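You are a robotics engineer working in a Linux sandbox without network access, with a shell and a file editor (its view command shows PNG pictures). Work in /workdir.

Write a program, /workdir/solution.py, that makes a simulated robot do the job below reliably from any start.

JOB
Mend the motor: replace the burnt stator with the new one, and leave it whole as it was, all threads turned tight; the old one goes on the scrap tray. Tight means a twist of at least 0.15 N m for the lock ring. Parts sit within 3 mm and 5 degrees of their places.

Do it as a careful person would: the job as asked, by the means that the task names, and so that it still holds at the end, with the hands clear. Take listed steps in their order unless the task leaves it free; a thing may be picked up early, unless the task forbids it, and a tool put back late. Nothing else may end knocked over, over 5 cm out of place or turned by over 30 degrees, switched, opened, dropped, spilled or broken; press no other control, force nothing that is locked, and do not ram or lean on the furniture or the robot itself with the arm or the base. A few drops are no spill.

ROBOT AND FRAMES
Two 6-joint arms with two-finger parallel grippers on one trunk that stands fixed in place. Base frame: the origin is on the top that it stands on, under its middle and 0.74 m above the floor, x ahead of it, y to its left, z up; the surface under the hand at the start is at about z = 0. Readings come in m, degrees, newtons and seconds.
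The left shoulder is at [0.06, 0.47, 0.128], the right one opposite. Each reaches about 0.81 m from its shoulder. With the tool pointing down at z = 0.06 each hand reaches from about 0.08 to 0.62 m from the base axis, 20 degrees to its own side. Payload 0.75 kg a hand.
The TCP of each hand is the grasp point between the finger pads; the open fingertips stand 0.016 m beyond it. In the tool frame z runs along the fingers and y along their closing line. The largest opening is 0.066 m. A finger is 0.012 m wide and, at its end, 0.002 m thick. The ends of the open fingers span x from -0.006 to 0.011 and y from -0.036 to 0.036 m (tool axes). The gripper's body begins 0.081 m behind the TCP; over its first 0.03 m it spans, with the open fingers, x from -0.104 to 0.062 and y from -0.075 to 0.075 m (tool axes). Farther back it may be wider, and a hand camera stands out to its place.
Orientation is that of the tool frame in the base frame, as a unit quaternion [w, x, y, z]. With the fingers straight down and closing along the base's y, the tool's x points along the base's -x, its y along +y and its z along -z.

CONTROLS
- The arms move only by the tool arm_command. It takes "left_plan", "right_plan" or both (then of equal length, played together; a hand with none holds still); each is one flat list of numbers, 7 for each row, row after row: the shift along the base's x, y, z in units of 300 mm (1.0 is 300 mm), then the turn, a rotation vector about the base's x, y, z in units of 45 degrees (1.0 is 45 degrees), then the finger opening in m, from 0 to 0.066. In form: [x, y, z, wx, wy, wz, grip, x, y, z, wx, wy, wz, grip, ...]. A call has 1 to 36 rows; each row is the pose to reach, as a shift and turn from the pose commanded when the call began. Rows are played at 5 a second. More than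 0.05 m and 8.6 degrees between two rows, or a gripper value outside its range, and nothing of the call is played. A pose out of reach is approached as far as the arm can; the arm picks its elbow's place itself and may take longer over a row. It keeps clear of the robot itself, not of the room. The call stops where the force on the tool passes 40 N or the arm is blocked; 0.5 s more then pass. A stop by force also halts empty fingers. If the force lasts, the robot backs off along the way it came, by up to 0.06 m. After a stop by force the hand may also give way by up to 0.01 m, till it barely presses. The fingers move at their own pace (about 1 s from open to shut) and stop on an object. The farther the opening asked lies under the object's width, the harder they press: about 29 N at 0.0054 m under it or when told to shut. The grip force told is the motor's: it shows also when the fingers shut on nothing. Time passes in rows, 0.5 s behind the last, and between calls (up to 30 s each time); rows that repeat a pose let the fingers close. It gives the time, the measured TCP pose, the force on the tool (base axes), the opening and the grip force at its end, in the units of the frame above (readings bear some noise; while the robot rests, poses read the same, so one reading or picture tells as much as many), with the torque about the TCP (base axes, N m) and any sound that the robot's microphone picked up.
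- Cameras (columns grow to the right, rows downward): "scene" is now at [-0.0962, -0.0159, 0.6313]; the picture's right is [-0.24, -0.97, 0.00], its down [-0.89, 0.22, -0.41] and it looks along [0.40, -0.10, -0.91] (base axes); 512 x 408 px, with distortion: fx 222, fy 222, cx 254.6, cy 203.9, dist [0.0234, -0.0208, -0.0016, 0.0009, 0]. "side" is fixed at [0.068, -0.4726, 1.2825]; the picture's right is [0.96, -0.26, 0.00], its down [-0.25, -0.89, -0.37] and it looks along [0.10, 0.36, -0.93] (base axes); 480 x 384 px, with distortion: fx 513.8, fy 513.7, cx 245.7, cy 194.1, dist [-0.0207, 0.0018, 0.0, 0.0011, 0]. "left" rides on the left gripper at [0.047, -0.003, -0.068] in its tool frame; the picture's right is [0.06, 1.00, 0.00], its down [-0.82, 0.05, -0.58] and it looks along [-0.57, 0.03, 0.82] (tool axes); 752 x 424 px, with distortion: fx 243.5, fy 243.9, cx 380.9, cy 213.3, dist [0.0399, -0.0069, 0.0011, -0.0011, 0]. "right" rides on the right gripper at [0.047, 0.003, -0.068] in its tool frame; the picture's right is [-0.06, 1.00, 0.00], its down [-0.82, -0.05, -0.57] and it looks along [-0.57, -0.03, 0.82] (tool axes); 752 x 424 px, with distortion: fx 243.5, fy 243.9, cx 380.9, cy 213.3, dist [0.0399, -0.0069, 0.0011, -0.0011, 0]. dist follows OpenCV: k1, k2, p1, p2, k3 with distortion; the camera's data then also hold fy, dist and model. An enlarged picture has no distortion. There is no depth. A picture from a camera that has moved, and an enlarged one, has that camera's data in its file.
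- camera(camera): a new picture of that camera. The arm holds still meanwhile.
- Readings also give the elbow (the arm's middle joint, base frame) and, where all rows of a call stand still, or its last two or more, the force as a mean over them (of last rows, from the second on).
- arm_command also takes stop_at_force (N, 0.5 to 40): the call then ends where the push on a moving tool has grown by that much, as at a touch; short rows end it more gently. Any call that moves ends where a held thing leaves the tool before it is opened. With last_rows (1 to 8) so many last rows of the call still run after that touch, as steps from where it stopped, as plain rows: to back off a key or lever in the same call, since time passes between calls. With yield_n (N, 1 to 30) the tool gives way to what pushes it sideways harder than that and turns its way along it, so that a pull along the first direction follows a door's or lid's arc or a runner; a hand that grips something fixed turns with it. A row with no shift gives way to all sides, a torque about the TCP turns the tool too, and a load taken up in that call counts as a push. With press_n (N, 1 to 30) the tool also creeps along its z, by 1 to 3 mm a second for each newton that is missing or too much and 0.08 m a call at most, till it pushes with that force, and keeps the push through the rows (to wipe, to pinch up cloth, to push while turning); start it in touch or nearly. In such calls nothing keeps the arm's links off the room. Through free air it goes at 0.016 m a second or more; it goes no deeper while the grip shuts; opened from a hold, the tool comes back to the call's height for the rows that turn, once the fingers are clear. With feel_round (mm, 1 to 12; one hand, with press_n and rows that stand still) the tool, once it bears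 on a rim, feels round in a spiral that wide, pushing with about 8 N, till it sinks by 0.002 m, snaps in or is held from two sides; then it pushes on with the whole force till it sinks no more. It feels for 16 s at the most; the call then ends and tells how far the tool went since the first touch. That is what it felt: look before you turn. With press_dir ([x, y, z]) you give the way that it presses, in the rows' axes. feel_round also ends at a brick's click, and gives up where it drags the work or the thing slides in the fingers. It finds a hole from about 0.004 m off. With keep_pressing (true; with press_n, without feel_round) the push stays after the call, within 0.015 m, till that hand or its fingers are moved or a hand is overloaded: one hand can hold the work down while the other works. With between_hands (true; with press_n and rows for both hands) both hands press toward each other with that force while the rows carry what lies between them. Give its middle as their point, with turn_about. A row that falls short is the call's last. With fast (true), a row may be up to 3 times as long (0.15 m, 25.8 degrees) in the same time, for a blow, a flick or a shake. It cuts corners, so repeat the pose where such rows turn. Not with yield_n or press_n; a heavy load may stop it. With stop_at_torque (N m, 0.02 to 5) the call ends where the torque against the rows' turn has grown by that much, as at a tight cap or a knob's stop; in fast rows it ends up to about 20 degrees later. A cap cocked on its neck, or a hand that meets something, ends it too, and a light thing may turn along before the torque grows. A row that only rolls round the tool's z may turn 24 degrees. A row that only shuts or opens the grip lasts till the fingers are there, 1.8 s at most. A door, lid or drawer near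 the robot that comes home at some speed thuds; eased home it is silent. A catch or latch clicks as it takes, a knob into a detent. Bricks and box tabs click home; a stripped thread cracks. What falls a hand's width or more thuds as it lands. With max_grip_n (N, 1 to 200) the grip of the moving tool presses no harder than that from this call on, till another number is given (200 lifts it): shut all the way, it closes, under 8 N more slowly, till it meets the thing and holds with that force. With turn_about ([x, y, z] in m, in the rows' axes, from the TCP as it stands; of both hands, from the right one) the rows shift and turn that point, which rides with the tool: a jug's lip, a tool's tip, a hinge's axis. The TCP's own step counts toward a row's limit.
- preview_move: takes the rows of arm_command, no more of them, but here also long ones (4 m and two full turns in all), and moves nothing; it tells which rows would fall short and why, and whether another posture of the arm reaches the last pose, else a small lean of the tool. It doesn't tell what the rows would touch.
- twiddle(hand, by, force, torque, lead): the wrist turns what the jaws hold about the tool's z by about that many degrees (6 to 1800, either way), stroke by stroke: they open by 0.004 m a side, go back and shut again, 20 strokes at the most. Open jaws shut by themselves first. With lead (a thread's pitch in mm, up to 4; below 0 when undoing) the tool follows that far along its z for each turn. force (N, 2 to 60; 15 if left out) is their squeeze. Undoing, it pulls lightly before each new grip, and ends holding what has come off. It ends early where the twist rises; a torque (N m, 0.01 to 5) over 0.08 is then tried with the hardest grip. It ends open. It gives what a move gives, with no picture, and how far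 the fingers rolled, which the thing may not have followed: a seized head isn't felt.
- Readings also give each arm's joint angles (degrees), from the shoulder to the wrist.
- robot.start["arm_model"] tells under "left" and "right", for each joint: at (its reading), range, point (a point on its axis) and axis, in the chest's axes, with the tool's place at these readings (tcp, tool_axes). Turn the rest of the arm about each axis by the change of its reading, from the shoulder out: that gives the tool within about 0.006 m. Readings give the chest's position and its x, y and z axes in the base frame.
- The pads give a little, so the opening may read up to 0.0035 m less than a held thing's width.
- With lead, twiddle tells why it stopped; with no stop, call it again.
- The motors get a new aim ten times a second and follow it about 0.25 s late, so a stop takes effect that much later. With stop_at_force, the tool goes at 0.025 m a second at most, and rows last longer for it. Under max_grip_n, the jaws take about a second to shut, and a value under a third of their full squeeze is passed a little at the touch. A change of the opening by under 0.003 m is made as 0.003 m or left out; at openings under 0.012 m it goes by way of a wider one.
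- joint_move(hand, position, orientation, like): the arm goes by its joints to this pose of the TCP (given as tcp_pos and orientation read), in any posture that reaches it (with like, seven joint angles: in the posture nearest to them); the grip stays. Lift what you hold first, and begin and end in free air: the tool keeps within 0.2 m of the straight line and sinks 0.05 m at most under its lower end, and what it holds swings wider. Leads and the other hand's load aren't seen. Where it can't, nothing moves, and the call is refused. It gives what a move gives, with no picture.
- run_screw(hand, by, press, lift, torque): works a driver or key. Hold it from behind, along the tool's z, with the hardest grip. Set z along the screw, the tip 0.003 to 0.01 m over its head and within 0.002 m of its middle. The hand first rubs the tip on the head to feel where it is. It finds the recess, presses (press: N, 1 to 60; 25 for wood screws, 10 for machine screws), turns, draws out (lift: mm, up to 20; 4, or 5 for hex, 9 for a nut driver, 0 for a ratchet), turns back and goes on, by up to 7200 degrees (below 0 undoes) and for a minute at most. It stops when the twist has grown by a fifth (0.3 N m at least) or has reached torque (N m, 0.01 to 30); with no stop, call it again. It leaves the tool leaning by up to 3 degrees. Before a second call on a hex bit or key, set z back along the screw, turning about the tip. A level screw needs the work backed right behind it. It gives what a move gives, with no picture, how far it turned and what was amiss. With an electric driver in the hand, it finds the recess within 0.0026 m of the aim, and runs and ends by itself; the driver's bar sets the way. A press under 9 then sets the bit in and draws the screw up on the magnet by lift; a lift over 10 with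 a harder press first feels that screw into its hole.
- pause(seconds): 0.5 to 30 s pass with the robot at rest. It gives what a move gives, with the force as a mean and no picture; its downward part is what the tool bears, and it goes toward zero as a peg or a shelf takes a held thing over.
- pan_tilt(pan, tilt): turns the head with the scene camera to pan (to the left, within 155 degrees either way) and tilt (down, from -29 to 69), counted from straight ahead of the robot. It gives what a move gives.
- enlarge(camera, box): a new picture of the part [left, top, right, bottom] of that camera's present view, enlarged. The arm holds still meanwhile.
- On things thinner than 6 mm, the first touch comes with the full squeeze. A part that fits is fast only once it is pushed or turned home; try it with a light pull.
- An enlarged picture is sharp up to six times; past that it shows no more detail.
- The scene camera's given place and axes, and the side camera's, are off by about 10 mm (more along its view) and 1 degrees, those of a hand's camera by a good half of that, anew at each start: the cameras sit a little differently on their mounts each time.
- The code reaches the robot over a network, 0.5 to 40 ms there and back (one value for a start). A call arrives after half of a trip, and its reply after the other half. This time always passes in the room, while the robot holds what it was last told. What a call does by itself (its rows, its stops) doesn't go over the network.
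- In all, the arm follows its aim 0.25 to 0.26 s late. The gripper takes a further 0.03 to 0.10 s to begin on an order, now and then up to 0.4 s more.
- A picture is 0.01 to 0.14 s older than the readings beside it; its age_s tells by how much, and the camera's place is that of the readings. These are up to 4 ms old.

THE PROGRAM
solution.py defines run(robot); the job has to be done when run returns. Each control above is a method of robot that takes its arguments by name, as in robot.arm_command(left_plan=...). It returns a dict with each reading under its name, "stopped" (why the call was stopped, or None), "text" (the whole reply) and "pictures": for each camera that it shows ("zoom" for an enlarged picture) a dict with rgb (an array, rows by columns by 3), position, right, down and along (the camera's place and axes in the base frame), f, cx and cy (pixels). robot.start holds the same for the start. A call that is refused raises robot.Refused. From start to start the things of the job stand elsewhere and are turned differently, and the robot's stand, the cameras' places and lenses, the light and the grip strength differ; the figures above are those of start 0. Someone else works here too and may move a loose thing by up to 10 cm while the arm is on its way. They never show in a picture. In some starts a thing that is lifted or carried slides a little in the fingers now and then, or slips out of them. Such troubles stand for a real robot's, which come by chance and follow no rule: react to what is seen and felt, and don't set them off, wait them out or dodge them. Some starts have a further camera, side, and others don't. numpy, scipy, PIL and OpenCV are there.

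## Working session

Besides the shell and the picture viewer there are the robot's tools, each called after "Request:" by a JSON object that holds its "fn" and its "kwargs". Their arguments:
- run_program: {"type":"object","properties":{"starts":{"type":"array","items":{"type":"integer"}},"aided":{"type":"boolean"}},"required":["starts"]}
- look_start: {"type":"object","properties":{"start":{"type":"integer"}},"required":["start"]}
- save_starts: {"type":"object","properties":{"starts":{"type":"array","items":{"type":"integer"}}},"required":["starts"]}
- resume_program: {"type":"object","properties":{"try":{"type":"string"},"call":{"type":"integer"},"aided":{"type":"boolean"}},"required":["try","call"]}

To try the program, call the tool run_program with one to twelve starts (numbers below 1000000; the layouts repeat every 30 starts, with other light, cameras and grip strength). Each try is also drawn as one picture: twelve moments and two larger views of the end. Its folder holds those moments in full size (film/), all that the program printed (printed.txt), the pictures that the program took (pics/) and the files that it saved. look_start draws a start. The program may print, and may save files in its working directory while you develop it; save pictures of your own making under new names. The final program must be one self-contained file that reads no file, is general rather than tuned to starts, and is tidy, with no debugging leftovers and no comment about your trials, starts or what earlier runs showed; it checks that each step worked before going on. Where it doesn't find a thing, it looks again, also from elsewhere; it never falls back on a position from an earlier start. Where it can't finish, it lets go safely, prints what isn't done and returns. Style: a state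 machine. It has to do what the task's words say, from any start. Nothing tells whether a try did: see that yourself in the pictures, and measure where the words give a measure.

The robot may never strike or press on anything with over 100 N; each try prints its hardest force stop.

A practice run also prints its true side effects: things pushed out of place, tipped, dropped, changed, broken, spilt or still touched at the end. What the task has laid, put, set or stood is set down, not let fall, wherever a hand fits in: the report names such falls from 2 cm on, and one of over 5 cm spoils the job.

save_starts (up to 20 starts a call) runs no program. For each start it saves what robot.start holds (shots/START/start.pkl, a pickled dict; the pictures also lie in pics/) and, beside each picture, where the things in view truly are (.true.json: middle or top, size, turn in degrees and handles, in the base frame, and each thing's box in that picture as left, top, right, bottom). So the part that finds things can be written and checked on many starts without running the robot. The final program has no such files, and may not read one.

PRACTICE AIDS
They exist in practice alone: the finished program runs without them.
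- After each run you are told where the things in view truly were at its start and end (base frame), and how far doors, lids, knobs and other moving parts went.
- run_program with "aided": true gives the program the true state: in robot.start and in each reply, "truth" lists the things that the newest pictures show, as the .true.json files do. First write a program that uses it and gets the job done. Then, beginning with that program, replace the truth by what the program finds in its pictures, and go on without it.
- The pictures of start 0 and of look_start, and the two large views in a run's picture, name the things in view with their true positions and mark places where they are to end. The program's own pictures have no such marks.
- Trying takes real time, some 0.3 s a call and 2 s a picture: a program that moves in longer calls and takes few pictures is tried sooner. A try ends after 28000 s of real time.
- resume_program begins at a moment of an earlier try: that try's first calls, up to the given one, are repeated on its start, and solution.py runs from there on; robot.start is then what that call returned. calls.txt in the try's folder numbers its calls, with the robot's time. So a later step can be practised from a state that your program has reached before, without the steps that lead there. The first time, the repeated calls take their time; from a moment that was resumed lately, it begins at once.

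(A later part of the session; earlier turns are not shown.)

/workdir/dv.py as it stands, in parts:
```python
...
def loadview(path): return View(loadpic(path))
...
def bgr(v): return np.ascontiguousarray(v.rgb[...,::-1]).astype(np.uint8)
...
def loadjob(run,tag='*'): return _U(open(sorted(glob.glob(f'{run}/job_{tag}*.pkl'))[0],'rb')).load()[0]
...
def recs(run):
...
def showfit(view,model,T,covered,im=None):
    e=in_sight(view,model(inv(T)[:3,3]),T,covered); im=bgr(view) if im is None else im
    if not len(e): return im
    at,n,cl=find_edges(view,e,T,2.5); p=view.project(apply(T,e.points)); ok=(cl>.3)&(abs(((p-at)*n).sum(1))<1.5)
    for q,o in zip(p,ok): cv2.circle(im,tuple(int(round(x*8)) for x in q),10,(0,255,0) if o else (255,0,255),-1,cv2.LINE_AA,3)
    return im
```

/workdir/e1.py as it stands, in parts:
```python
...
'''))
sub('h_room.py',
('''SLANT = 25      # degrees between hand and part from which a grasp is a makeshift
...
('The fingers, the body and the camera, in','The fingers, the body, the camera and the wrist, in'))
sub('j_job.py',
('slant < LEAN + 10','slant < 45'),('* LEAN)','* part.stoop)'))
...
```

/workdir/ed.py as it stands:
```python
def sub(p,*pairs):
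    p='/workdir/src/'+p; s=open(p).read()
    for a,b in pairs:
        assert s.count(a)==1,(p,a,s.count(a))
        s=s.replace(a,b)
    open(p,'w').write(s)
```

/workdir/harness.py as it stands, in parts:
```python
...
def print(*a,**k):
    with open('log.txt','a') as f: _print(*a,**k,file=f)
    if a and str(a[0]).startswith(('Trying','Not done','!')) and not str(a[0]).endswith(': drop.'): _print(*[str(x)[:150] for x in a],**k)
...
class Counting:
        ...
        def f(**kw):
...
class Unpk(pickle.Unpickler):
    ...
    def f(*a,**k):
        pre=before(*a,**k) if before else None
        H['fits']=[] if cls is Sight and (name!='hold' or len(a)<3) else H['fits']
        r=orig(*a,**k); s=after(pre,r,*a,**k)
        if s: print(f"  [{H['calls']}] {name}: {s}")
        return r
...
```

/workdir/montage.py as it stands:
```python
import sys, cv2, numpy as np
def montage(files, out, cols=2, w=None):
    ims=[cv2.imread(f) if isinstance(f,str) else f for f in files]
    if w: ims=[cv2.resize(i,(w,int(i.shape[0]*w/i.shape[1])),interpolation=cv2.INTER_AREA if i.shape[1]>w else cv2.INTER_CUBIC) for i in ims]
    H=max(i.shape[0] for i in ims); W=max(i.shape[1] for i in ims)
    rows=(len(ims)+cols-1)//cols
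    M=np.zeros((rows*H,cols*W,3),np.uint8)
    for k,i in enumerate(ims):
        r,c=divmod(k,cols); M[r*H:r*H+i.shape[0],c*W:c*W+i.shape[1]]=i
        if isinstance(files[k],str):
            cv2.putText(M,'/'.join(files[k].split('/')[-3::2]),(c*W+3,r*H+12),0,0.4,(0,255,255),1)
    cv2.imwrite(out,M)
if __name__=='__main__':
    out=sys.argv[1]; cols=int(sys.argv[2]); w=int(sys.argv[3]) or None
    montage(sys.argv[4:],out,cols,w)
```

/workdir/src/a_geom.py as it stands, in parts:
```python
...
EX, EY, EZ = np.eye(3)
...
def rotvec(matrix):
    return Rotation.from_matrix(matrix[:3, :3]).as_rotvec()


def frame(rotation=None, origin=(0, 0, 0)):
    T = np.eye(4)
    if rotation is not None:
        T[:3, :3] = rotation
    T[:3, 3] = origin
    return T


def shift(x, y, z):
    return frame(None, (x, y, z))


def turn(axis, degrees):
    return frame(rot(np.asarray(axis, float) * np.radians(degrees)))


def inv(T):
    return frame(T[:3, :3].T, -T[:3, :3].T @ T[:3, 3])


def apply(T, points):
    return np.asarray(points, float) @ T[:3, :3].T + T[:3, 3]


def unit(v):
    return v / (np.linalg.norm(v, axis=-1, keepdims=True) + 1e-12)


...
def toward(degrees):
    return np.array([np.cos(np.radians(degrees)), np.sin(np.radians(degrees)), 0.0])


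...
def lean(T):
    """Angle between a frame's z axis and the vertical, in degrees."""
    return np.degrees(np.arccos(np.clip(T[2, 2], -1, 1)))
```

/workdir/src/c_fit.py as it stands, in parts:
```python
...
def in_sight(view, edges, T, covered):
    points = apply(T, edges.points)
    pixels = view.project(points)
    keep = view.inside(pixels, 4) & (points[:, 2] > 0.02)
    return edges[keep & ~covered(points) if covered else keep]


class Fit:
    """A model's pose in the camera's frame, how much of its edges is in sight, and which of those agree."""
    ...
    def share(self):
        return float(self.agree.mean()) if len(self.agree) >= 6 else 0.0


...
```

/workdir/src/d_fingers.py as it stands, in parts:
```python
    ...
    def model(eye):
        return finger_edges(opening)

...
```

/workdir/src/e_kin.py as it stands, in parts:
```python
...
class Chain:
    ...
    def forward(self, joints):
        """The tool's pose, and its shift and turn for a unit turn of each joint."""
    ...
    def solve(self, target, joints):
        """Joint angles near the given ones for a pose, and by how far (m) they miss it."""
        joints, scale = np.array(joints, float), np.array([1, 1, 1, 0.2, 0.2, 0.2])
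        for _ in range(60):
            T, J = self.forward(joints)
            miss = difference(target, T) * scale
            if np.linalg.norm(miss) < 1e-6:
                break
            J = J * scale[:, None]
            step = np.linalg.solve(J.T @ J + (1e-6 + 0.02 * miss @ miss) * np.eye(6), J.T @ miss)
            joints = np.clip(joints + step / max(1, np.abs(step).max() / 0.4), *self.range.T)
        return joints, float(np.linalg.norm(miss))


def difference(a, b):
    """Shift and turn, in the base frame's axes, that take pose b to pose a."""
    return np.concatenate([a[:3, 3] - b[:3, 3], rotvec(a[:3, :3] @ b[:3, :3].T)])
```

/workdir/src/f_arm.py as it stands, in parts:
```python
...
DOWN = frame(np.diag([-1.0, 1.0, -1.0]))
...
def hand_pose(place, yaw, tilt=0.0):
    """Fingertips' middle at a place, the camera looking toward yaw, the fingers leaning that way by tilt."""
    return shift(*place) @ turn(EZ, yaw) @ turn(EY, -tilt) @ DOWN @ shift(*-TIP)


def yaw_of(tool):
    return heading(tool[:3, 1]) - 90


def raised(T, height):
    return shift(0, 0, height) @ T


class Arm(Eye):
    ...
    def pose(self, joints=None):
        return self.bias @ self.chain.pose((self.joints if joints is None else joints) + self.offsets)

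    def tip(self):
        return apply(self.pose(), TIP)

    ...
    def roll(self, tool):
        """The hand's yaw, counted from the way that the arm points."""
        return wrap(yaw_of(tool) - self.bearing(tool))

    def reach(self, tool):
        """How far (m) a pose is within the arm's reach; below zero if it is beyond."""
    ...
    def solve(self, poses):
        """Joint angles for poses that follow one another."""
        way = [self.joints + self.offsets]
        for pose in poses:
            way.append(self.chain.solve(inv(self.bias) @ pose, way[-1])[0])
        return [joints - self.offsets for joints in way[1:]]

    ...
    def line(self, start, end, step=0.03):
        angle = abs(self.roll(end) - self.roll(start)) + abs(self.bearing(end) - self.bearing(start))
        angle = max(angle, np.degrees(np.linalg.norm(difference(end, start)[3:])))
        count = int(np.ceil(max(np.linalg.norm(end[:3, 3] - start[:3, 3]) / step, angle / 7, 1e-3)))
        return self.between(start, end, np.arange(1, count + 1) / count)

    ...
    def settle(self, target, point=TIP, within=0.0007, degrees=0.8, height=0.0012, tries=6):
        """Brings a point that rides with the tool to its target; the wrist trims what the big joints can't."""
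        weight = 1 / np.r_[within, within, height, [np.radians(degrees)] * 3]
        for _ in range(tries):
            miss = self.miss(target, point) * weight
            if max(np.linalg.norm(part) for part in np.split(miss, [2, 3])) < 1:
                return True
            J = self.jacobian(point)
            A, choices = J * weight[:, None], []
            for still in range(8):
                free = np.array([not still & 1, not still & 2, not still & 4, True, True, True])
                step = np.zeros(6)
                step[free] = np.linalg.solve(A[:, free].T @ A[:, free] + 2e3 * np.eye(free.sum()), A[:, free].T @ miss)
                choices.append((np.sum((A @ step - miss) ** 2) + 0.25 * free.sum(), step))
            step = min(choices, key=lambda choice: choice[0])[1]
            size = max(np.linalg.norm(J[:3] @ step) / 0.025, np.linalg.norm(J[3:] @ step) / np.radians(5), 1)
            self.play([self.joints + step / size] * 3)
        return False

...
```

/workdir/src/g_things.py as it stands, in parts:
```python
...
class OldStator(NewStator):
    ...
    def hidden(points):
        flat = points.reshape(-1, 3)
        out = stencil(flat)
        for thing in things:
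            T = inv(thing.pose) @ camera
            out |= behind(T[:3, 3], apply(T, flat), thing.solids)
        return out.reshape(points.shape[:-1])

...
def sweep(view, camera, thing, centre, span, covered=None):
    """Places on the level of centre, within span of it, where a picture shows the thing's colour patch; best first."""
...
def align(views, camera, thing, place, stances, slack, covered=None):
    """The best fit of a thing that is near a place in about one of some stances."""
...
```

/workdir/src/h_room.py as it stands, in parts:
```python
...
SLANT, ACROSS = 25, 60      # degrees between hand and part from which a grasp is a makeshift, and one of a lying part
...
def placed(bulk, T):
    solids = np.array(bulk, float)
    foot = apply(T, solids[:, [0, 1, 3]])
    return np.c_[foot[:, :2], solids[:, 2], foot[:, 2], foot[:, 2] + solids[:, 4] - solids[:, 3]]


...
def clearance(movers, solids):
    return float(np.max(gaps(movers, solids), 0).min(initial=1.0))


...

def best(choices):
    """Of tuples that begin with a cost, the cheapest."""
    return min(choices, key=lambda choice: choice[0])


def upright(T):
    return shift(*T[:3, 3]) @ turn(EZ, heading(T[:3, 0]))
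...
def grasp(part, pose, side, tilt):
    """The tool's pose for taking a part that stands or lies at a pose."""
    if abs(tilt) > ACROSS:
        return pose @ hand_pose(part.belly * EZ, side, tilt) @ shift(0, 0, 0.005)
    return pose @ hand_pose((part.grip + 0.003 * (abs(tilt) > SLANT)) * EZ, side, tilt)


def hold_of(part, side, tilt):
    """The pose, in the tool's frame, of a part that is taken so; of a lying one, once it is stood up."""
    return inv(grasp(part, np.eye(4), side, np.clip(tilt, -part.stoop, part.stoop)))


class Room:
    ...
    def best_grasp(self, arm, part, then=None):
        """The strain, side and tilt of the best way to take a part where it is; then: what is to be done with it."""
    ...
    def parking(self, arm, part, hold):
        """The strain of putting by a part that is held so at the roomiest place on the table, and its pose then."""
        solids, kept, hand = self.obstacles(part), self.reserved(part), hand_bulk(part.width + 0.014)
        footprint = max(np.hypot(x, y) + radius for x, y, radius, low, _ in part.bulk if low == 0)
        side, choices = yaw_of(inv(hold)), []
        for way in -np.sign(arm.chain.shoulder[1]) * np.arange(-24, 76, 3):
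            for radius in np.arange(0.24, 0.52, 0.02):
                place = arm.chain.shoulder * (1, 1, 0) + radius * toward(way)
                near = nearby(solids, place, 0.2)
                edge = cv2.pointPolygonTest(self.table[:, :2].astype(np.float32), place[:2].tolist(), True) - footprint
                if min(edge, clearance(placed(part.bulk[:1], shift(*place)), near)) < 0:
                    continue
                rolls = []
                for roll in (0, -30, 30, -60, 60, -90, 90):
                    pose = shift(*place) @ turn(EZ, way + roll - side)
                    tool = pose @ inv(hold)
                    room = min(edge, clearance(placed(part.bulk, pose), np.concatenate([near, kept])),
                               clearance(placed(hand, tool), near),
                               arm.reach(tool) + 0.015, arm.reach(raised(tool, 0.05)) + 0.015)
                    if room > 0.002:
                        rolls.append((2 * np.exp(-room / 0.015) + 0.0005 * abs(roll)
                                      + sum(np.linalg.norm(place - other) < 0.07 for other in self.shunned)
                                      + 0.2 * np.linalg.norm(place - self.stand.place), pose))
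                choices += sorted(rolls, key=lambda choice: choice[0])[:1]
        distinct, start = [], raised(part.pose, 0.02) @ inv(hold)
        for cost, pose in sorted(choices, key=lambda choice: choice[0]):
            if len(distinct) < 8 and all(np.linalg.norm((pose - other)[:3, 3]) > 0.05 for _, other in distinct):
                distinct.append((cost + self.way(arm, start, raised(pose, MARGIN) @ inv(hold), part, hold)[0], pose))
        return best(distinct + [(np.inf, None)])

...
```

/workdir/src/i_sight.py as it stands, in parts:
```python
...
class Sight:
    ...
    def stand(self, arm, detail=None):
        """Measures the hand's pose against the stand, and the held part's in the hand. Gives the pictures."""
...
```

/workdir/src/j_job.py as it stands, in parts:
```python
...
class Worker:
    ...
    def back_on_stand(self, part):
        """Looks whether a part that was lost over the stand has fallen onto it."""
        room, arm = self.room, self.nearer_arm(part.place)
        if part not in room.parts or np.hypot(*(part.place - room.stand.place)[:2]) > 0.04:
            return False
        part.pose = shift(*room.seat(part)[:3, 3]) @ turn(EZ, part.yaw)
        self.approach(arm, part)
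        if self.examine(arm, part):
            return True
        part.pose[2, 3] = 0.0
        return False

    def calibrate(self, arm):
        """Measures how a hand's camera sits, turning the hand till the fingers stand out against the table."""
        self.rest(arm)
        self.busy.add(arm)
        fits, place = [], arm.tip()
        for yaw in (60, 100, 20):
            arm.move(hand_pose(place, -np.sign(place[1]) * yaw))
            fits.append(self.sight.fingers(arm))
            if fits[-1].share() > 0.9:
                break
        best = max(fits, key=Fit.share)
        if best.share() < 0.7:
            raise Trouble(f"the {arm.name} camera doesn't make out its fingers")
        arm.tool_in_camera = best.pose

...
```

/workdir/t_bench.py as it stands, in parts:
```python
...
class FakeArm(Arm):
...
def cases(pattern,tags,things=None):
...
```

```bash
cd /workdir; grep -n "drop\|search\|locate\|Trying\|==" runs/044_start18/log.txt | cut -c1-190 | sed -n '1,200p' | awk '/!drop burnt/{f=1} f' | head -40
cat > t_x.py <<'EOF'
from t_bench import *
for run,l,vs,room,th in cases('runs/044_start18',['search'],['OldStator']):
    arm=FakeArm(l,vs); S=Sight(room); hid=S.hidden(arm,th); T=inv(l['cam'])@l['pose']
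    e=th.model(inv(T)[:3,3]); print(l['call'],round(len(in_sight(vs[0],e,T,hid))/max(len(e),1),2),(l['pose'][:3,3]-room.stand.place).round(3),lean(l['pose']))
EOF
timeout 550 python3 t_x.py
```

```text
100:!drop burnt stator from [-33.0, -88.0, 128.0] -> [([0.259, 0.054, 0.069], 0)]
101:Trying to put the burnt stator on the scrap tray: drop.
102:== RECOVER call 292 t=401.3 real 523s cpu 39s
104:  [303] search: right True 0.77/276 burnt stator [298.4  86.6   7.4] yaw -48.9 moved [ 62.  124.    7.4]
105:== SCRAP_STATOR call 303 t=409.2 real 540s cpu 43s
107:  [308] search: right True 0.87/90 burnt stator [268.5  78.3  26. ] yaw 78.0 moved [-29.9  -8.3  18.6]
108:Trying to put the burnt stator on the scrap tray: arm_command was refused: row 16 steps farther than a row can; nothing moved.
109:== RECOVER call 310 t=424.9 real 555s cpu 48s
110:== SCRAP_STATOR call 314 t=429.9 real 560s cpu 48s
112:Trying to put the burnt stator on the scrap tray: the right arm was stopped: right hand out of reach, approached as far as the arm can.
113:== RECOVER call 316 t=437.5 real 570s cpu 51s
114:== SCRAP_STATOR call 320 t=442.4 real 574s cpu 51s
116:  [325] locate: False 0.12/7 burnt stator [268.5  78.3  26. ] yaw 78.0 moved [0. 0. 0.]
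117:  [328] search: right False 0.59/180 burnt stator [268.5  78.3  26. ] yaw 78.0 moved [0. 0. 0.]
118:Trying to put the burnt stator on the scrap tray: the burnt stator isn't seen where it was expected.
119:== RECOVER call 328 t=449.5 real 590s cpu 56s
120:Trying to get back to a safe pose: arm_command was refused: row 3 steps farther than a row can; nothing moved.
121:== RECOVER call 331 t=454.7 real 593s cpu 56s
122:== SCRAP_STATOR call 335 t=459.4 real 596s cpu 57s
124:Trying to put the burnt stator on the scrap tray: the right arm was stopped: right hand out of reach, approached as far as the arm can.
125:!== GIVE_UP call 337 t=463.9 real 602s cpu 59s
303 0.39 [0.029 0.036 0.007] 0.0
308 0.33 [-0.001  0.028  0.026] 90.17894936466716
328 0.62 [-0.001  0.028  0.026] 90.17894936466716
```

```bash
cd /workdir; sed -n 100,130p runs/044_start18/log.txt | cut -c1-260; ls runs/044_start18/*.pkl; cat > t_x.py <<'EOF'
from dv import *
for tag in ('303','310','314','316','320','328','331'):
    job=loadjob('runs/044_start18',tag); a=job.right
    print(tag,np.degrees(a.joints).round(0),a.tip(),lean(a.pose()@DOWN).round(),a.roll(a.pose()).round(),a.reach(a.pose()))
print(np.degrees(a.chain.range))
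job=loadjob('runs/044_start18','310'); a=job.right; room=job.room
print(room.best_grasp(a,room.old,room.best_drop), room.best_grasp(job.left,room.old,room.best_drop))
EOF
python3 t_x.py
```

```text
!drop burnt stator from [-33.0, -88.0, 128.0] -> [([0.259, 0.054, 0.069], 0)]
Trying to put the burnt stator on the scrap tray: drop.
== RECOVER call 292 t=401.3 real 523s cpu 39s
  [298] fly: miss [ 2.4 -0.6 -4.7] r tip=[218.9 -73.8 204.7] roll=-0 lean=[-0.2 -0.4] F=[-1.8 -7.6 -4.2] w=0.0661
  [303] search: right True 0.77/276 burnt stator [298.4  86.6   7.4] yaw -48.9 moved [ 62.  124.    7.4]
== SCRAP_STATOR call 303 t=409.2 real 540s cpu 43s
  [306] fly: miss [2.8 0.4 5.8] r tip=[295.6  86.2  56.6] roll=-12 lean=[  0.1 -15. ] F=[2.  6.1 2.3] w=0.0661
  [308] search: right True 0.87/90 burnt stator [268.5  78.3  26. ] yaw 78.0 moved [-29.9  -8.3  18.6]
Trying to put the burnt stator on the scrap tray: arm_command was refused: row 16 steps farther than a row can; nothing moved.
== RECOVER call 310 t=424.9 real 555s cpu 48s
== SCRAP_STATOR call 314 t=429.9 real 560s cpu 48s
      [316] right hand out of reach, approached as far as the arm can: row 17 (row 17: the arm is stretched; short by 0.002 m and 4.0 degrees) None
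Trying to put the burnt stator on the scrap tray: the right arm was stopped: right hand out of reach, approached as far as the arm can.
== RECOVER call 316 t=437.5 real 570s cpu 51s
== SCRAP_STATOR call 320 t=442.4 real 574s cpu 51s
  [323] fly: miss [ 5.1 10.3  3.3] r tip=[270.3  66.5  67.7] roll=101 lean=[-0.7 -5.5] F=[-0.3 -1.   2.5] w=0.0661
  [325] locate: False 0.12/7 burnt stator [268.5  78.3  26. ] yaw 78.0 moved [0. 0. 0.]
  [328] search: right False 0.59/180 burnt stator [268.5  78.3  26. ] yaw 78.0 moved [0. 0. 0.]
Trying to put the burnt stator on the scrap tray: the burnt stator isn't seen where it was expected.
== RECOVER call 328 t=449.5 real 590s cpu 56s
Trying to get back to a safe pose: arm_command was refused: row 3 steps farther than a row can; nothing moved.
== RECOVER call 331 t=454.7 real 593s cpu 56s
== SCRAP_STATOR call 335 t=459.4 real 596s cpu 57s
      [337] right hand out of reach, approached as far as the arm can: row 1 (row 1: the arm is stretched; short by 0.013 m and 0.0 degrees) None
Trying to put the burnt stator on the scrap tray: the right arm was stopped: right hand out of reach, approached as far as the arm can.
!== GIVE_UP call 337 t=463.9 real 602s cpu 59s
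  believed thrust stand [269.2  50.7   0. ] yaw -42.5
  believed scrap tray [ 372.3 -239.1   -0. ] yaw -14.9
  believed spares tray [352.2 321.5   0. ] yaw 0.0
  believed leaflet [500.  60.   0.] yaw 9.0
  believed wire guard [128.7 213.1  -3.8] yaw -119.9
runs/044_start18/job_116_RING_OFF.pkl
runs/044_start18/job_18_GUARD_OFF.pkl
runs/044_start18/job_198_RECOVER.pkl
runs/044_start18/job_206_RING_OFF.pkl
runs/044_start18/job_271_SCRAP_STATOR.pkl
runs/044_start18/job_292_RECOVER.pkl
runs/044_start18/job_303_SCRAP_STATOR.pkl
runs/044_start18/job_310_RECOVER.pkl
runs/044_start18/job_314_SCRAP_STATOR.pkl
runs/044_start18/job_316_RECOVER.pkl
runs/044_start18/job_320_SCRAP_STATOR.pkl
runs/044_start18/job_328_RECOVER.pkl
runs/044_start18/job_331_RECOVER.pkl
runs/044_start18/job_335_SCRAP_STATOR.pkl
runs/044_start18/job_337_GIVE_UP.pkl
runs/044_start18/job_42_RECOVER.pkl
runs/044_start18/job_50_GUARD_OFF.pkl
runs/044_start18/job_80_ROTOR_OFF.pkl
runs/044_start18/rec.pkl
303 [71. 15. 72. -6. 94. -0.] [ 0.2189 -0.0738  0.2047] 0.0 -0.0 0.04254318580432307
310 [71. 47. 40. -9. 79. 11.] [0.2962 0.088  0.0928] 15.0 -12.0 -0.0017570461828803063
314 [71. 48. 30. -9. 87. 11.] [0.2969 0.0888 0.1349] 16.0 -12.0 -0.012717576110178097
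316 [ 68.  58.  16.   4. 104. -57.] [0.274  0.0698 0.1132] 10.0 59.0 -0.020661534073842747
320 [ 68.  55.  14.   4. 108. -57.] [0.2697 0.059  0.1431] 10.0 60.0 -0.020922375632378087
328 [  69.   58.   23.   -0.  100. -101.] [0.2703 0.0665 0.0677] 6.0 101.0 -0.018041778887851745
331 [  69.   58.   23.   -0.  100. -101.] [0.2699 0.0666 0.0664] 6.0 101.0 -0.018088967375245235
[[-175.  175.]
 [-104.   70.]
 [   2.  178.]
 [-175.  175.]
 [-105.  126.]
 [-175.  175.]]
(np.float64(43.93740393979909), 90, -85) (np.float64(22046.925965784918), 270, 85)
```

```bash
cd /workdir; cat > t_e.py <<'EOF'
from ed import sub
sub('e_kin.py',
('''        """Joint angles near the given ones for a pose, and by how far (m) they miss it."""
        joints, scale = np.array(joints, float), np.array([1, 1, 1, 0.2, 0.2, 0.2])
        for _ in range(60):
            T, J = self.forward(joints)
            miss = difference(target, T) * scale
            if np.linalg.norm(miss) < 1e-6:
                break
            J = J * scale[:, None]
            step = np.linalg.solve(J.T @ J + (1e-6 + 0.02 * miss @ miss) * np.eye(6), J.T @ miss)
            joints = np.clip(joints + step / max(1, np.abs(step).max() / 0.4), *self.range.T)
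        return joints, float(np.linalg.norm(miss))
''','''        """Joint angles near the given ones that reach a pose, or come nearest to it."""
        joints, scale, tried = np.array(joints, float), np.array([1, 1, 1, 0.2, 0.2, 0.2]), []
        for _ in range(60):
            T, J = self.forward(joints)
            miss, J = difference(target, T) * scale, J * scale[:, None]
            tried.append((np.linalg.norm(miss), joints))
            if np.linalg.norm(miss) < 1e-6:
                break
            step = np.linalg.solve(J.T @ J + (1e-6 + 0.02 * np.linalg.norm(miss) ** 1.5) * np.eye(6), J.T @ miss)
            joints = np.clip(joints + step / max(1, np.abs(step).max() / 0.4), *self.range.T)
        return best(tried)[1]
'''),
('''

def difference(a, b):
    """Shift and turn, in the base frame's axes, that take pose b to pose a."""
    return np.concatenate([a[:3, 3] - b[:3, 3], rotvec(a[:3, :3] @ b[:3, :3].T)])

''',''))
sub('f_arm.py',('way[-1])[0])','way[-1]))'))
sub('a_geom.py',('''def unit(v):''','''def difference(a, b):
    """Shift and turn, in the base frame's axes, that take pose b to pose a."""
    return np.concatenate([a[:3, 3] - b[:3, 3], rotvec(a[:3, :3] @ b[:3, :3].T)])


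def unit(v):'''),
('''    return np.degrees(np.arccos(np.clip(T[2, 2], -1, 1)))
''','''    return np.degrees(np.arccos(np.clip(T[2, 2], -1, 1)))


def best(choices):
    """Of tuples that begin with a cost, the cheapest."""
    return min(choices, key=lambda choice: choice[0])
'''))
sub('h_room.py',('''def best(choices):
    """Of tuples that begin with a cost, the cheapest."""
    return min(choices, key=lambda choice: choice[0])


''',''),
('''        side, choices = yaw_of(inv(hold)), []
''','''        side, slanted, choices = yaw_of(inv(hold)), lean(DOWN @ hold) > SLANT, []

        def leeway(tool):
            return min(clearance(placed(hand, tool), near), arm.reach(tool) + 0.015, arm.reach(raised(tool, 0.05)) + 0.015)

'''),
('''                    tool = pose @ inv(hold)
                    room = min(edge, clearance(placed(part.bulk, pose), np.concatenate([near, kept])),
                               clearance(placed(hand, tool), near),
                               arm.reach(tool) + 0.015, arm.reach(raised(tool, 0.05)) + 0.015)
                    if room > 0.002:
''','''                    room = min(edge, clearance(placed(part.bulk, pose), np.concatenate([near, kept])),
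                               leeway(pose @ inv(hold)))
                    if room > 0.002 and slanted:
                        room = min(room, max(leeway(grasp(part, pose, other, 0)) for other in part.sides))
                    if room > 0.002:
'''))
sub('j_job.py',("[:2]) > 0.04:","[:2]) > 0.15:"),
('''        best = max(fits, key=Fit.share)
        if best.share() < 0.7:''','''        fit = max(fits, key=Fit.share)
        if fit.share() < 0.7:'''),('arm.tool_in_camera = best.pose','arm.tool_in_camera = fit.pose'))
sub('f_arm.py',("step = min(choices, key=lambda choice: choice[0])[1]","step = best(choices)[1]"))
EOF
python3 t_e.py; grep -n "chain.solve\|\.solve(inv" src/*.py *.py | head; cat > t_x.py <<'EOF'
from dv import *
import time
job=loadjob('runs/044_start18','328'); a=job.right
w=a.solve(a.line(a.pose(),raised(a.pose(),0.06),0.01))
for j in w: print(np.degrees(j).round(1),a.pose(j)[:3,3])
job=loadjob('runs/044_start18','80'); a=job.right
t=time.time(); P=a.line(a.pose(),hand_pose([.3,-.3,.1],40)); w=a.solve(P); print(time.time()-t,len(w),max(np.abs(a.pose(j)-p).max() for j,p in zip(w,P)))
EOF
python3 t_x.py; ls runs/044_start16/*.pkl | tr '\n' ' '; grep -n "Trying\|drop" runs/044_start16/log.txt | cut -c1-200
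```

```text
src/f_arm.py:145:            way.append(self.chain.solve(inv(self.bias) @ pose, way[-1]))
solution.py:631:            way.append(self.chain.solve(inv(self.bias) @ pose, way[-1])[0])
[  69.4   60.8   15.6   -0.1  104.8 -100.3] [0.2693 0.0665 0.0939]
[ 69.4  62.7  10.   -0.  108.5 -99.9] [0.2687 0.0646 0.1035]
[ 69.4  63.2   6.6   0.  110.9 -99.6] [0.2678 0.0622 0.1156]
[ 69.4  60.9   9.8   0.1 109.3 -99.7] [0.2678 0.0626 0.1225]
[ 69.4  59.   11.8   0.1 108.8 -99.7] [0.2672 0.0611 0.1319]
[ 69.4  59.   11.8   0.1 108.8 -99.7] [0.2672 0.0611 0.1319]
0.005466461181640625 9 3.143567576385786e-10
runs/044_start16/job_174_RECOVER.pkl runs/044_start16/job_182_RING_OFF.pkl runs/044_start16/job_21_GUARD_OFF.pkl runs/044_start16/job_275_RECOVER.pkl runs/044_start16/job_279_RING_OFF.pkl runs/044_start16/job_373_RECOVER.pkl runs/044_start16/job_377_RING_OFF.pkl runs/044_start16/job_470_RECOVER.pkl runs/044_start16/job_474_RING_OFF.pkl runs/044_start16/job_568_RECOVER.pkl runs/044_start16/job_572_RING_OFF.pkl runs/044_start16/job_61_ROTOR_OFF.pkl runs/044_start16/job_668_GIVE_UP.pkl runs/044_start16/job_98_RING_OFF.pkl runs/044_start16/rec.pkl 61:!drop lock ring from [-59.0, 163.0, 89.0] -> [([0.176, 0.107, 0.023], 41)]
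62:Trying to unscrew the lock ring: drop.
94:Trying to unscrew the lock ring: the lock ring can't be taken squarely.
124:Trying to unscrew the lock ring: the lock ring can't be taken squarely.
154:Trying to unscrew the lock ring: the lock ring can't be taken squarely.
184:Trying to unscrew the lock ring: the lock ring can't be taken squarely.
214:Trying to unscrew the lock ring: the lock ring can't be taken squarely.
```

```bash
cd /workdir; sed -n 62,96p runs/044_start16/log.txt | cut -c1-200; cat > t_x.py <<'EOF'
from dv import *
import time
job=loadjob('runs/044_start16','182'); room=job.room; ring=room.ring
for a in job.arms:
    c,side,tilt=room.best_grasp(a,ring); t=time.time(); cost,pose=room.parking(a,ring,hold_of(ring,side,tilt)); print(a.name,c,side,tilt,cost,None if pose is None else pose[:3,3],time.time()-t)
    if pose is not None:
        old=ring.pose; ring.pose=pose; print('  then',[room.best_grasp(b,ring) for b in job.arms]); ring.pose=old
EOF
python3 t_x.py
```

```text
Trying to unscrew the lock ring: drop.
== RECOVER call 174 t=261.9 real 346s cpu 21s
  [180] fly: miss [ 0.4  1.1 -4.5] l tip=[156.9 186.1 204.5] roll=-1 lean=[-1.4  2.4] F=[-1.3  4.3 -3. ] w=0.0659
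  [182] search: left True 0.91/90 lock ring [184.4 109.2  25.8] yaw 44.7 moved [ 27.2 -77.9  25.8]
== RING_OFF call 182 t=273.4 real 358s cpu 22s
  [185] fly: miss [-1.   1.3 -2.2] l tip=[187.4 105.3  81.8] roll=-4 lean=[-11.8   4.6] F=[-0.2 -1.2  3.4] w=0.0659
  [187] locate: True 0.88/1 lock ring [187.  108.1  21.4] yaw 44.7 moved [ 2.5 -1.1 -4.4]
  [191] locate: True 0.87/1 lock ring [186.3 108.5  21. ] yaw 44.6 moved [-0.7  0.3 -0.4]
  [194] grip: tilt 35 hold [-0.3 -0.6 -0.4] l tip=[187.4 107.9  22. ] roll=-4 lean=[-11.6   5.4] F=[-1.4  3.3  1.7] w=0.0224 part=[186.3 108.5  21. ] lean 41.1 yaw 44.6
  [198] fly: miss [-1.8 -1.5 -3.8] l tip=[332.6 544.5  35.3] roll=-85 lean=[  0.5 -34.3] F=[0.2 1.2 3.1] w=0.0224 part=[332.2 544.   33.8] lean 0.5 yaw 74.9
  [200] hold: 0.98 [ 0.3  0.5 -0. ] [ 1.6 -0.3 -1.1] l tip=[332.6 544.5  35.3] roll=-85 lean=[  0.5 -34.3] F=[0.2 1.2 3.1] w=0.0224 part=[332.4 544.5  33.7] lean 1.4 yaw 74.9
  [208] feel: True 10.0:2 8.2:1 6.2:3 4.2:2 2.1:3 0.3:3 0.1:6
  [211] release: l tip=[332.7 540.6   2.1] roll=-85 lean=[  2.4 -34.6] F=[ 0.   1.7 -2.4] w=0.0224 part=[332.5 540.7   0.5] lean 0.9 yaw 74.4
  [213] locate: True 0.99/1 lock ring [334.  540.   -1.6] yaw 74.4 moved [ 1.5 -0.6 -2.1]
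  [216] fly: miss [-0.4  0.1  0.5] l tip=[334.4 539.9  52.9] roll=-86 lean=[ -0.2 -35.2] F=[-4.4 -3.2 -1.2] w=0.0659
  [218] search: left True 0.99/6 lock ring [334.4 540.9  -1.9] yaw 73.6 moved [ 0.4  0.8 -0.3]
  [222] locate: True 0.98/1 lock ring [333.6 540.2  -1.7] yaw 73.5 moved [-0.8 -0.6  0.2]
  [224] grip: tilt 35 hold [1.5 0.2 2.1] l tip=[333.5 540.1   2.9] roll=-86 lean=[ -0.3 -35. ] F=[0.5 1.4 3.3] w=0.0221 part=[333.6 540.2  -1.7] lean 0.0 yaw 73.5
  [226] fly: miss [ 1.9  1.  -1.3] l tip=[324.1 555.4  35.9] roll=-86 lean=[  0.  -35.3] F=[0.8 1.  2.7] w=0.0221 part=[324.3 555.5  31.3] lean 0.4 yaw 78.1
  [228] hold: 0.98 [-0.8 -0.   0.1] [-0.5  0.2  0.4] l tip=[324.1 555.4  35.9] roll=-86 lean=[  0.  -35.3] F=[0.8 1.  2.7] w=0.0221 part=[324.8 555.   31.6] lean 0.9 yaw 78.1
  [237] feel: True 10.7:3 8.9:3 6.7:3 4.8:2 3.0:4 0.5:3 -1.3:4 -1.5:8
  [240] release: l tip=[327.4 557.1   3.5] roll=-86 lean=[ -1.  -35.2] F=[ 0.6  0.5 -4.2] w=0.0221 part=[328.  556.6  -0.7] lean 0.1 yaw 77.7
  [242] locate: True 0.99/1 lock ring [328.7 557.1  -1.7] yaw 77.7 moved [ 0.7  0.5 -1. ]
  [247] fly: miss [ 0.4  1.6 -1.3] l tip=[328.3 555.5  54.6] roll=66 lean=[-0.1 34.9] F=[1.2 0.3 3. ] w=0.0659
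  [249] search: left True 1.00/6 lock ring [328.4 558.9  -4. ] yaw 77.6 moved [-0.3  1.8 -2.3]
  [253] locate: True 0.95/1 lock ring [327.5 558.   -3.9] yaw 77.6 moved [-0.9 -0.9  0.1]
  [255] grip: tilt -35 hold [-2.8  0.4  2.2] l tip=[328.2 557.1   1.5] roll=65 lean=[-0.2 35. ] F=[-0.5 -0.1  3.6] w=0.0221 part=[327.5 558.   -3.9] lean 0.0 yaw 77.6
  [258] fly: miss [-0.  -0.6 -0.6] l tip=[326.9 556.3  36. ] roll=66 lean=[-0.2 34.9] F=[1.5 0.2 3.6] w=0.0221 part=[326.2 557.1  30.6] lean 0.1 yaw 78.8
  [260] hold: 1.00 [ 0.4 -0.1  0.1] [-1.3  0.8 -0.9] l tip=[326.9 556.3  36. ] roll=66 lean=[-0.2 34.9] F=[1.5 0.2 3.6] w=0.0221 part=[326.4 556.7  30.7] lean 1.7 yaw 78.8
  [270] feel: True 9.5:3 7.4:2 6.0:3 4.0:3 1.9:2 0.3:3 -2.0:3 -3.7:6 -3.9:10
  [273] release: l tip=[328.6 556.6   1.9] roll=66 lean=[-2.2 34.2] F=[ 0.   0.7 -1.6] w=0.0221 part=[328.3 557.2  -3.4] lean 0.5 yaw 78.2
  [275] locate: True 0.99/1 lock ring [328.8 557.7  -3.5] yaw 78.2 moved [ 0.5  0.6 -0.1]
Trying to unscrew the lock ring: the lock ring can't be taken squarely.
== RECOVER call 275 t=378.6 real 493s cpu 34s
== RING_OFF call 279 t=383.8 real 497s cpu 34s
left 1.9725572970610303 240 35 1.1668000514464103 [0.3185 0.114  0.    ] 1.7228732109069824
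  then [(np.float64(0.749151900223389), 195, 0), (np.float64(3.446256017713867), 30, 28)]
right 3.3123964229194494 270 28 0.6082679900848948 [ 0.4747 -0.5357  0.    ] 5.174067735671997
  then [(np.float64(22026.48683643769), 105, 0), (np.float64(0.040699340385966114), 105, 0)]
```

```bash
cd /workdir; grep -n "drop\|search" runs/044_start39/log.txt runs/044_start40/log.txt | cut -c1-170 | head -40; cat > t_x.py <<'EOF'
from t_bench import *
ims=[]
for run,calls in (('runs/044_start39',(48,54)),('runs/044_start40',(55,61))):
    fs=sorted(glob.glob(run+'/pics/*.png'))
    for l in recs(run):
        if l['tag']=='search' and l['thing']=='Guard' and l['call'] in calls: print(l['files'],l['hand']); ims.append(bgr(loadview(l['files'][0])))
montage(ims,'v/a.png',2,750)
EOF
python3 t_x.py
```

```text
runs/044_start39/log.txt:8:  [16] search: scene True 0.12/132 thrust stand [206.1 -62.7   0. ] yaw -12.8 
runs/044_start39/log.txt:9:  [17] search: scene True 1.00/33 scrap tray [ 236.4 -289.6    0. ] yaw -33.2 
runs/044_start39/log.txt:10:  [21] search: scene True 0.02/24 new stator [240.1 215.2   1.5] yaw -7.5 
runs/044_start39/log.txt:20:!drop wire guard from [-51.0, -142.0, 86.0] -> [([0.175, -0.129, 0.083], 9)]
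runs/044_start39/log.txt:21:Trying to take the guard off: drop.
runs/044_start39/log.txt:24:  [48] search: right True 0.39/264 wire guard [ 164.7 -140.6    8.1] yaw 9.2 moved [ 9.2 64.3  8.1]
runs/044_start39/log.txt:27:  [54] search: right False 0.34/132 wire guard [ 164.7 -140.6    8.1] yaw 9.2 moved [0. 0. 0.]
runs/044_start39/log.txt:31:  [65] search: right False 0.42/264 wire guard [ 164.7 -140.6    8.1] yaw 9.2 moved [0. 0. 0.]
runs/044_start39/log.txt:33:  [73] search: scene True 0.38/132 wire guard [ 159.1 -132.4    5.6] yaw 9.6 moved [-5.6  8.2 -2.5]
runs/044_start39/log.txt:35:  [80] search: right True 0.31/264 wire guard [ 163.3 -133.3    6.1] yaw 10.3 moved [ 4.2 -0.9  0.5]
runs/044_start39/log.txt:38:  [86] search: right True 0.36/132 wire guard [ 163.7 -128.4    7.1] yaw -33.2 moved [0.4 4.9 1.1]
runs/044_start39/log.txt:40:  [90] search: right False 0.37/132 wire guard [ 163.7 -128.4    7.1] yaw -33.2 moved [0. 0. 0.]
runs/044_start39/log.txt:44:  [100] search: right True 0.40/264 wire guard [ 159.9 -131.6    4.2] yaw -76.5 moved [-3.8 -3.2 -2.9]
runs/044_start39/log.txt:47:  [106] search: right True 0.33/132 wire guard [ 159.2 -133.7   10.2] yaw -121.6 moved [-0.7 -2.1  6. ]
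runs/044_start39/log.txt:49:  [111] search: right False 0.42/132 wire guard [ 159.2 -133.7   10.2] yaw -121.6 moved [0. 0. 0.]
runs/044_start39/log.txt:53:  [122] search: right True 0.43/264 wire guard [ 163.1 -133.6    6.7] yaw -166.7 moved [ 3.9  0.1 -3.5]
runs/044_start39/log.txt:56:  [128] search: right False 0.34/132 wire guard [ 163.1 -133.6    6.7] yaw -166.7 moved [0. 0. 0.]
runs/044_start39/log.txt:60:  [139] search: right True 0.41/264 wire guard [ 161.8 -136.6    5.6] yaw -166.6 moved [-1.3 -3.  -1.1]
runs/044_start39/log.txt:63:  [145] search: right True 0.37/132 wire guard [ 162.7 -129.8    7.7] yaw 147.5 moved [0.9 6.8 2.1]
runs/044_start39/log.txt:65:  [149] search: right False 0.37/132 wire guard [ 162.7 -129.8    7.7] yaw 147.5 moved [0. 0. 0.]
runs/044_start40/log.txt:8:  [16] search: scene True 0.23/132 thrust stand [268.2  35.6  -0. ] yaw -3.2 
runs/044_start40/log.txt:9:  [17] search: scene True 0.94/33 scrap tray [ 303.  -214.7   -0. ] yaw -7.4 
runs/044_start40/log.txt:10:  [21] search: scene True 0.19/24 new stator [287.  281.    0.9] yaw -0.0 
runs/044_start40/log.txt:20:!drop wire guard from [14.0, 218.0, 70.0] -> [([0.273, 0.201, 0.085], 9)]
runs/044_start40/log.txt:21:Trying to take the guard off: drop.
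runs/044_start40/log.txt:24:  [55] search: left True 0.24/264 wire guard [278.4 198.2   2.6] yaw 11.3 moved [ -4.  -55.3   2.6]
runs/044_start40/log.txt:27:  [61] search: left False 0.28/132 wire guard [278.4 198.2   2.6] yaw 11.3 moved [0. 0. 0.]
runs/044_start40/log.txt:31:  [72] search: left False 0.34/264 wire guard [278.4 198.2   2.6] yaw 11.3 moved [0. 0. 0.]
runs/044_start40/log.txt:33:  [80] search: scene True 0.29/132 wire guard [280.4 201.3  10. ] yaw -31.9 moved [2.  3.1 7.4]
runs/044_start40/log.txt:35:  [87] search: left False 0.30/264 wire guard [280.4 201.3  10. ] yaw -31.9 moved [0. 0. 0.]
runs/044_start40/log.txt:37:  [95] search: scene True 0.17/132 wire guard [275.5 207.8  10.6] yaw -27.6 moved [-4.9  6.5  0.5]
runs/044_start40/log.txt:39:  [102] search: left False 0.31/264 wire guard [275.5 207.8  10.6] yaw -27.6 moved [0. 0. 0.]
runs/044_start40/log.txt:41:  [110] search: scene True 0.43/132 wire guard [283.6 202.    6.5] yaw -73.9 moved [ 8.1 -5.8 -4.1]
runs/044_start40/log.txt:43:  [117] search: left True 0.36/264 wire guard [273.2 201.6   5.9] yaw -81.6 moved [-10.4  -0.4  -0.6]
runs/044_start40/log.txt:46:  [123] search: left False 0.28/132 wire guard [273.2 201.6   5.9] yaw -81.6 moved [0. 0. 0.]
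runs/044_start40/log.txt:50:  [134] search: left False 0.31/264 wire guard [273.2 201.6   5.9] yaw -81.6 moved [0. 0. 0.]
runs/044_start40/log.txt:52:  [142] search: scene True 0.30/132 wire guard [282.5 199.9  11.1] yaw -122.6 moved [ 9.3 -1.7  5.2]
runs/044_start40/log.txt:54:  [149] search: left True 0.36/264 wire guard [280.5 203.    5. ] yaw -167.5 moved [-2.   3.1 -6.1]
runs/044_start40/log.txt:57:  [155] search: left False 0.29/132 wire guard [280.5 203.    5. ] yaw -167.5 moved [0. 0. 0.]
runs/044_start40/log.txt:61:  [166] search: left True 0.35/264 wire guard [280.6 203.    5.3] yaw -167.5 moved [0.1 0.  0.4]
['runs/044_start39/pics/053_right.png', 'runs/044_start39/pics/058_zoom.png'] right
['runs/044_start39/pics/063_right.png', 'runs/044_start39/pics/065_zoom.png'] right
['runs/044_start40/pics/061_left.png', 'runs/044_start40/pics/066_zoom.png'] left
['runs/044_start40/pics/071_left.png', 'runs/044_start40/pics/073_zoom.png'] left
```

View /workdir/v/a.png

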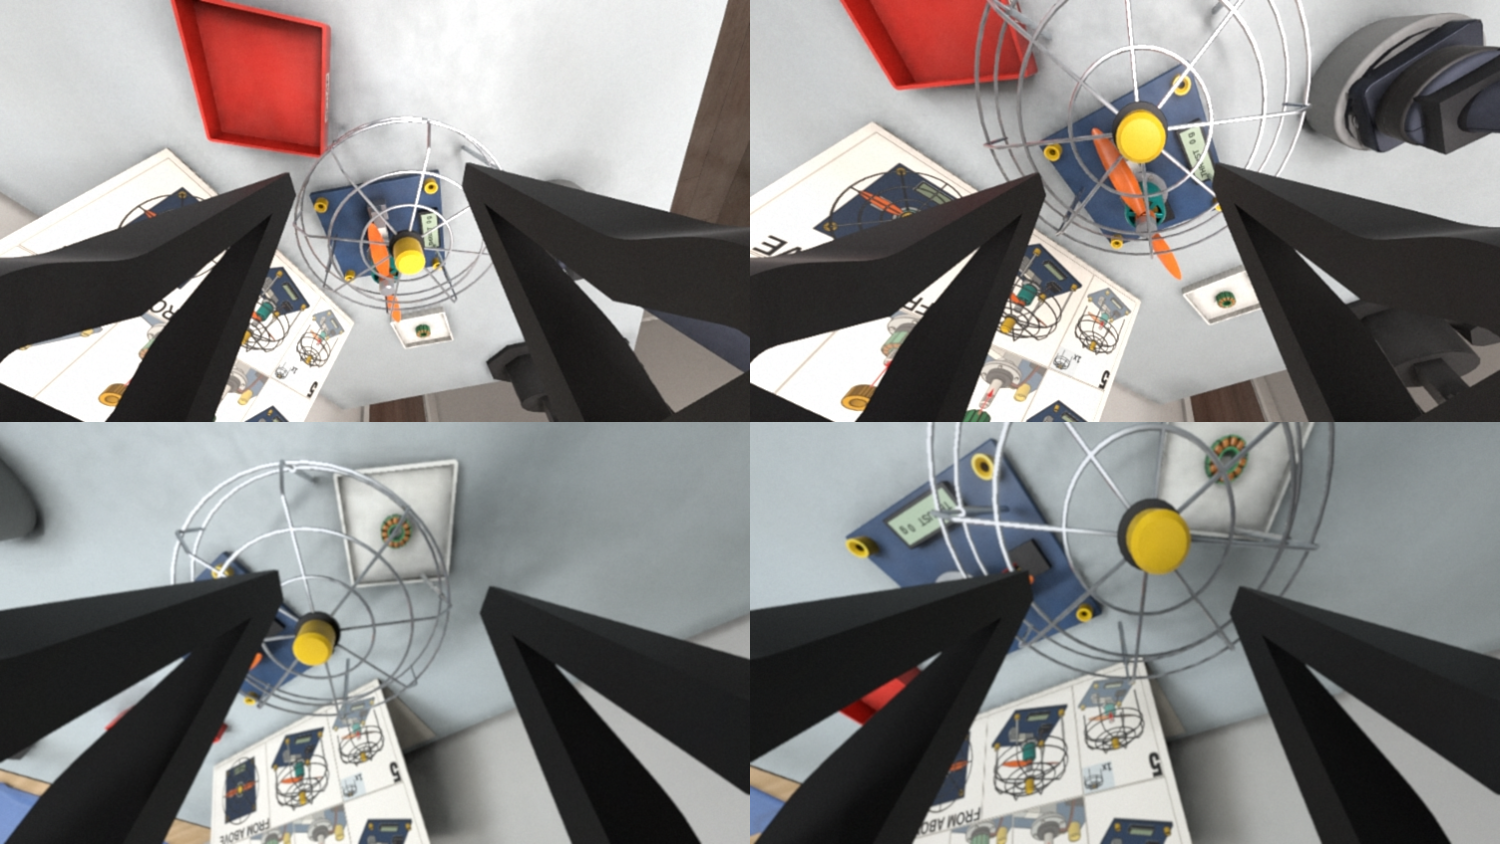

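```bash
cd /workdir; cat > t_x.py <<'EOF'
from t_bench import *
ims=[]
def tumbles(self,tips=(9,18),ys=(0,)):
    h=self.mark[2]
    return [shift(0,0,h)@turn(toward(way),tip)@turn(EZ,yaw)@shift(0,0,-h) for tip in tips for way in range(0,360,45) for yaw in ys]
for run,calls in (('runs/044_start39',(48,54,65,80)),('runs/044_start40',(55,61,72,87))):
  for _,l,vs,room,th in cases(run,['search'],['Guard']):
    if l['call'] not in calls: continue
    arm=FakeArm(l,vs); S=Sight(room); hid=S.hidden(arm,th); cam=l['cam']
    place=sweep(vs[0],cam,th,th.place*(1,1,0),(.2,.2),hid)
    place=min(place,key=lambda p:np.linalg.norm((p-np.array([.17,-.13,0] if '39' in run else [.275,.2,0]))[:2]))
    t=time.time(); f=align(vs[:1],cam,th,place,tumbles(th),[.02]*3+[15]*3,hid); P=cam@f.pose; s=f'{l["call"]} {place} 1st {f.share():.2f} lean {lean(P):.1f} {time.time()-t:.1f}s'
    th.pose=P; t=time.time(); st=[frame(P[:3,:3])@turn(EZ,y) for y in range(-45,45,9)]
    g=align(vs[:1],cam,th,P[:3,3],st,[.01,.01,.01,3,3,10],hid); P=cam@g.pose
    print(s,f'2nd {g.share():.2f} lean {lean(P):.1f} mid {apply(P,[0,0,.073])} {time.time()-t:.1f}s shown {g.shown:.2f}')
    ims.append(showfit(vs[0],th.model,g.pose,hid))
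montage(ims,'v/a.png',3,600)
EOF
python3 t_x.py
```

```text
48 [ 0.1594 -0.1409  0.    ] 1st 0.68 lean 9.3 0.7s 2nd 0.84 lean 9.0 mid [ 0.1658 -0.1309  0.0814] 0.5s shown 0.84
54 [ 0.1567 -0.1366  0.    ] 1st 0.59 lean 8.9 0.7s 2nd 0.77 lean 9.1 mid [ 0.1632 -0.1307  0.0825] 0.5s shown 0.79
65 [ 0.1567 -0.1326  0.    ] 1st 0.62 lean 8.7 0.8s 2nd 0.92 lean 8.7 mid [ 0.1632 -0.1312  0.0828] 0.5s shown 0.94
80 [ 0.1591 -0.1324  0.    ] 1st 0.62 lean 9.1 0.8s 2nd 0.81 lean 9.3 mid [ 0.164  -0.1306  0.0819] 0.5s shown 0.84
55 [0.2784 0.1975 0.    ] 1st 0.68 lean 8.9 0.8s 2nd 0.93 lean 9.0 mid [0.2764 0.1979 0.0838] 0.5s shown 0.84
61 [0.2784 0.2102 0.    ] 1st 0.56 lean 8.9 0.8s 2nd 0.92 lean 9.0 mid [0.2785 0.1989 0.0836] 0.5s shown 0.76
72 [0.2784 0.2022 0.    ] 1st 0.58 lean 8.9 0.8s 2nd 0.91 lean 9.0 mid [0.2775 0.1982 0.0834] 0.5s shown 0.84
87 [0.2764 0.2013 0.    ] 1st 0.60 lean 8.5 0.8s 2nd 0.92 lean 9.0 mid [0.2774 0.1981 0.0834] 0.5s shown 0.85
```

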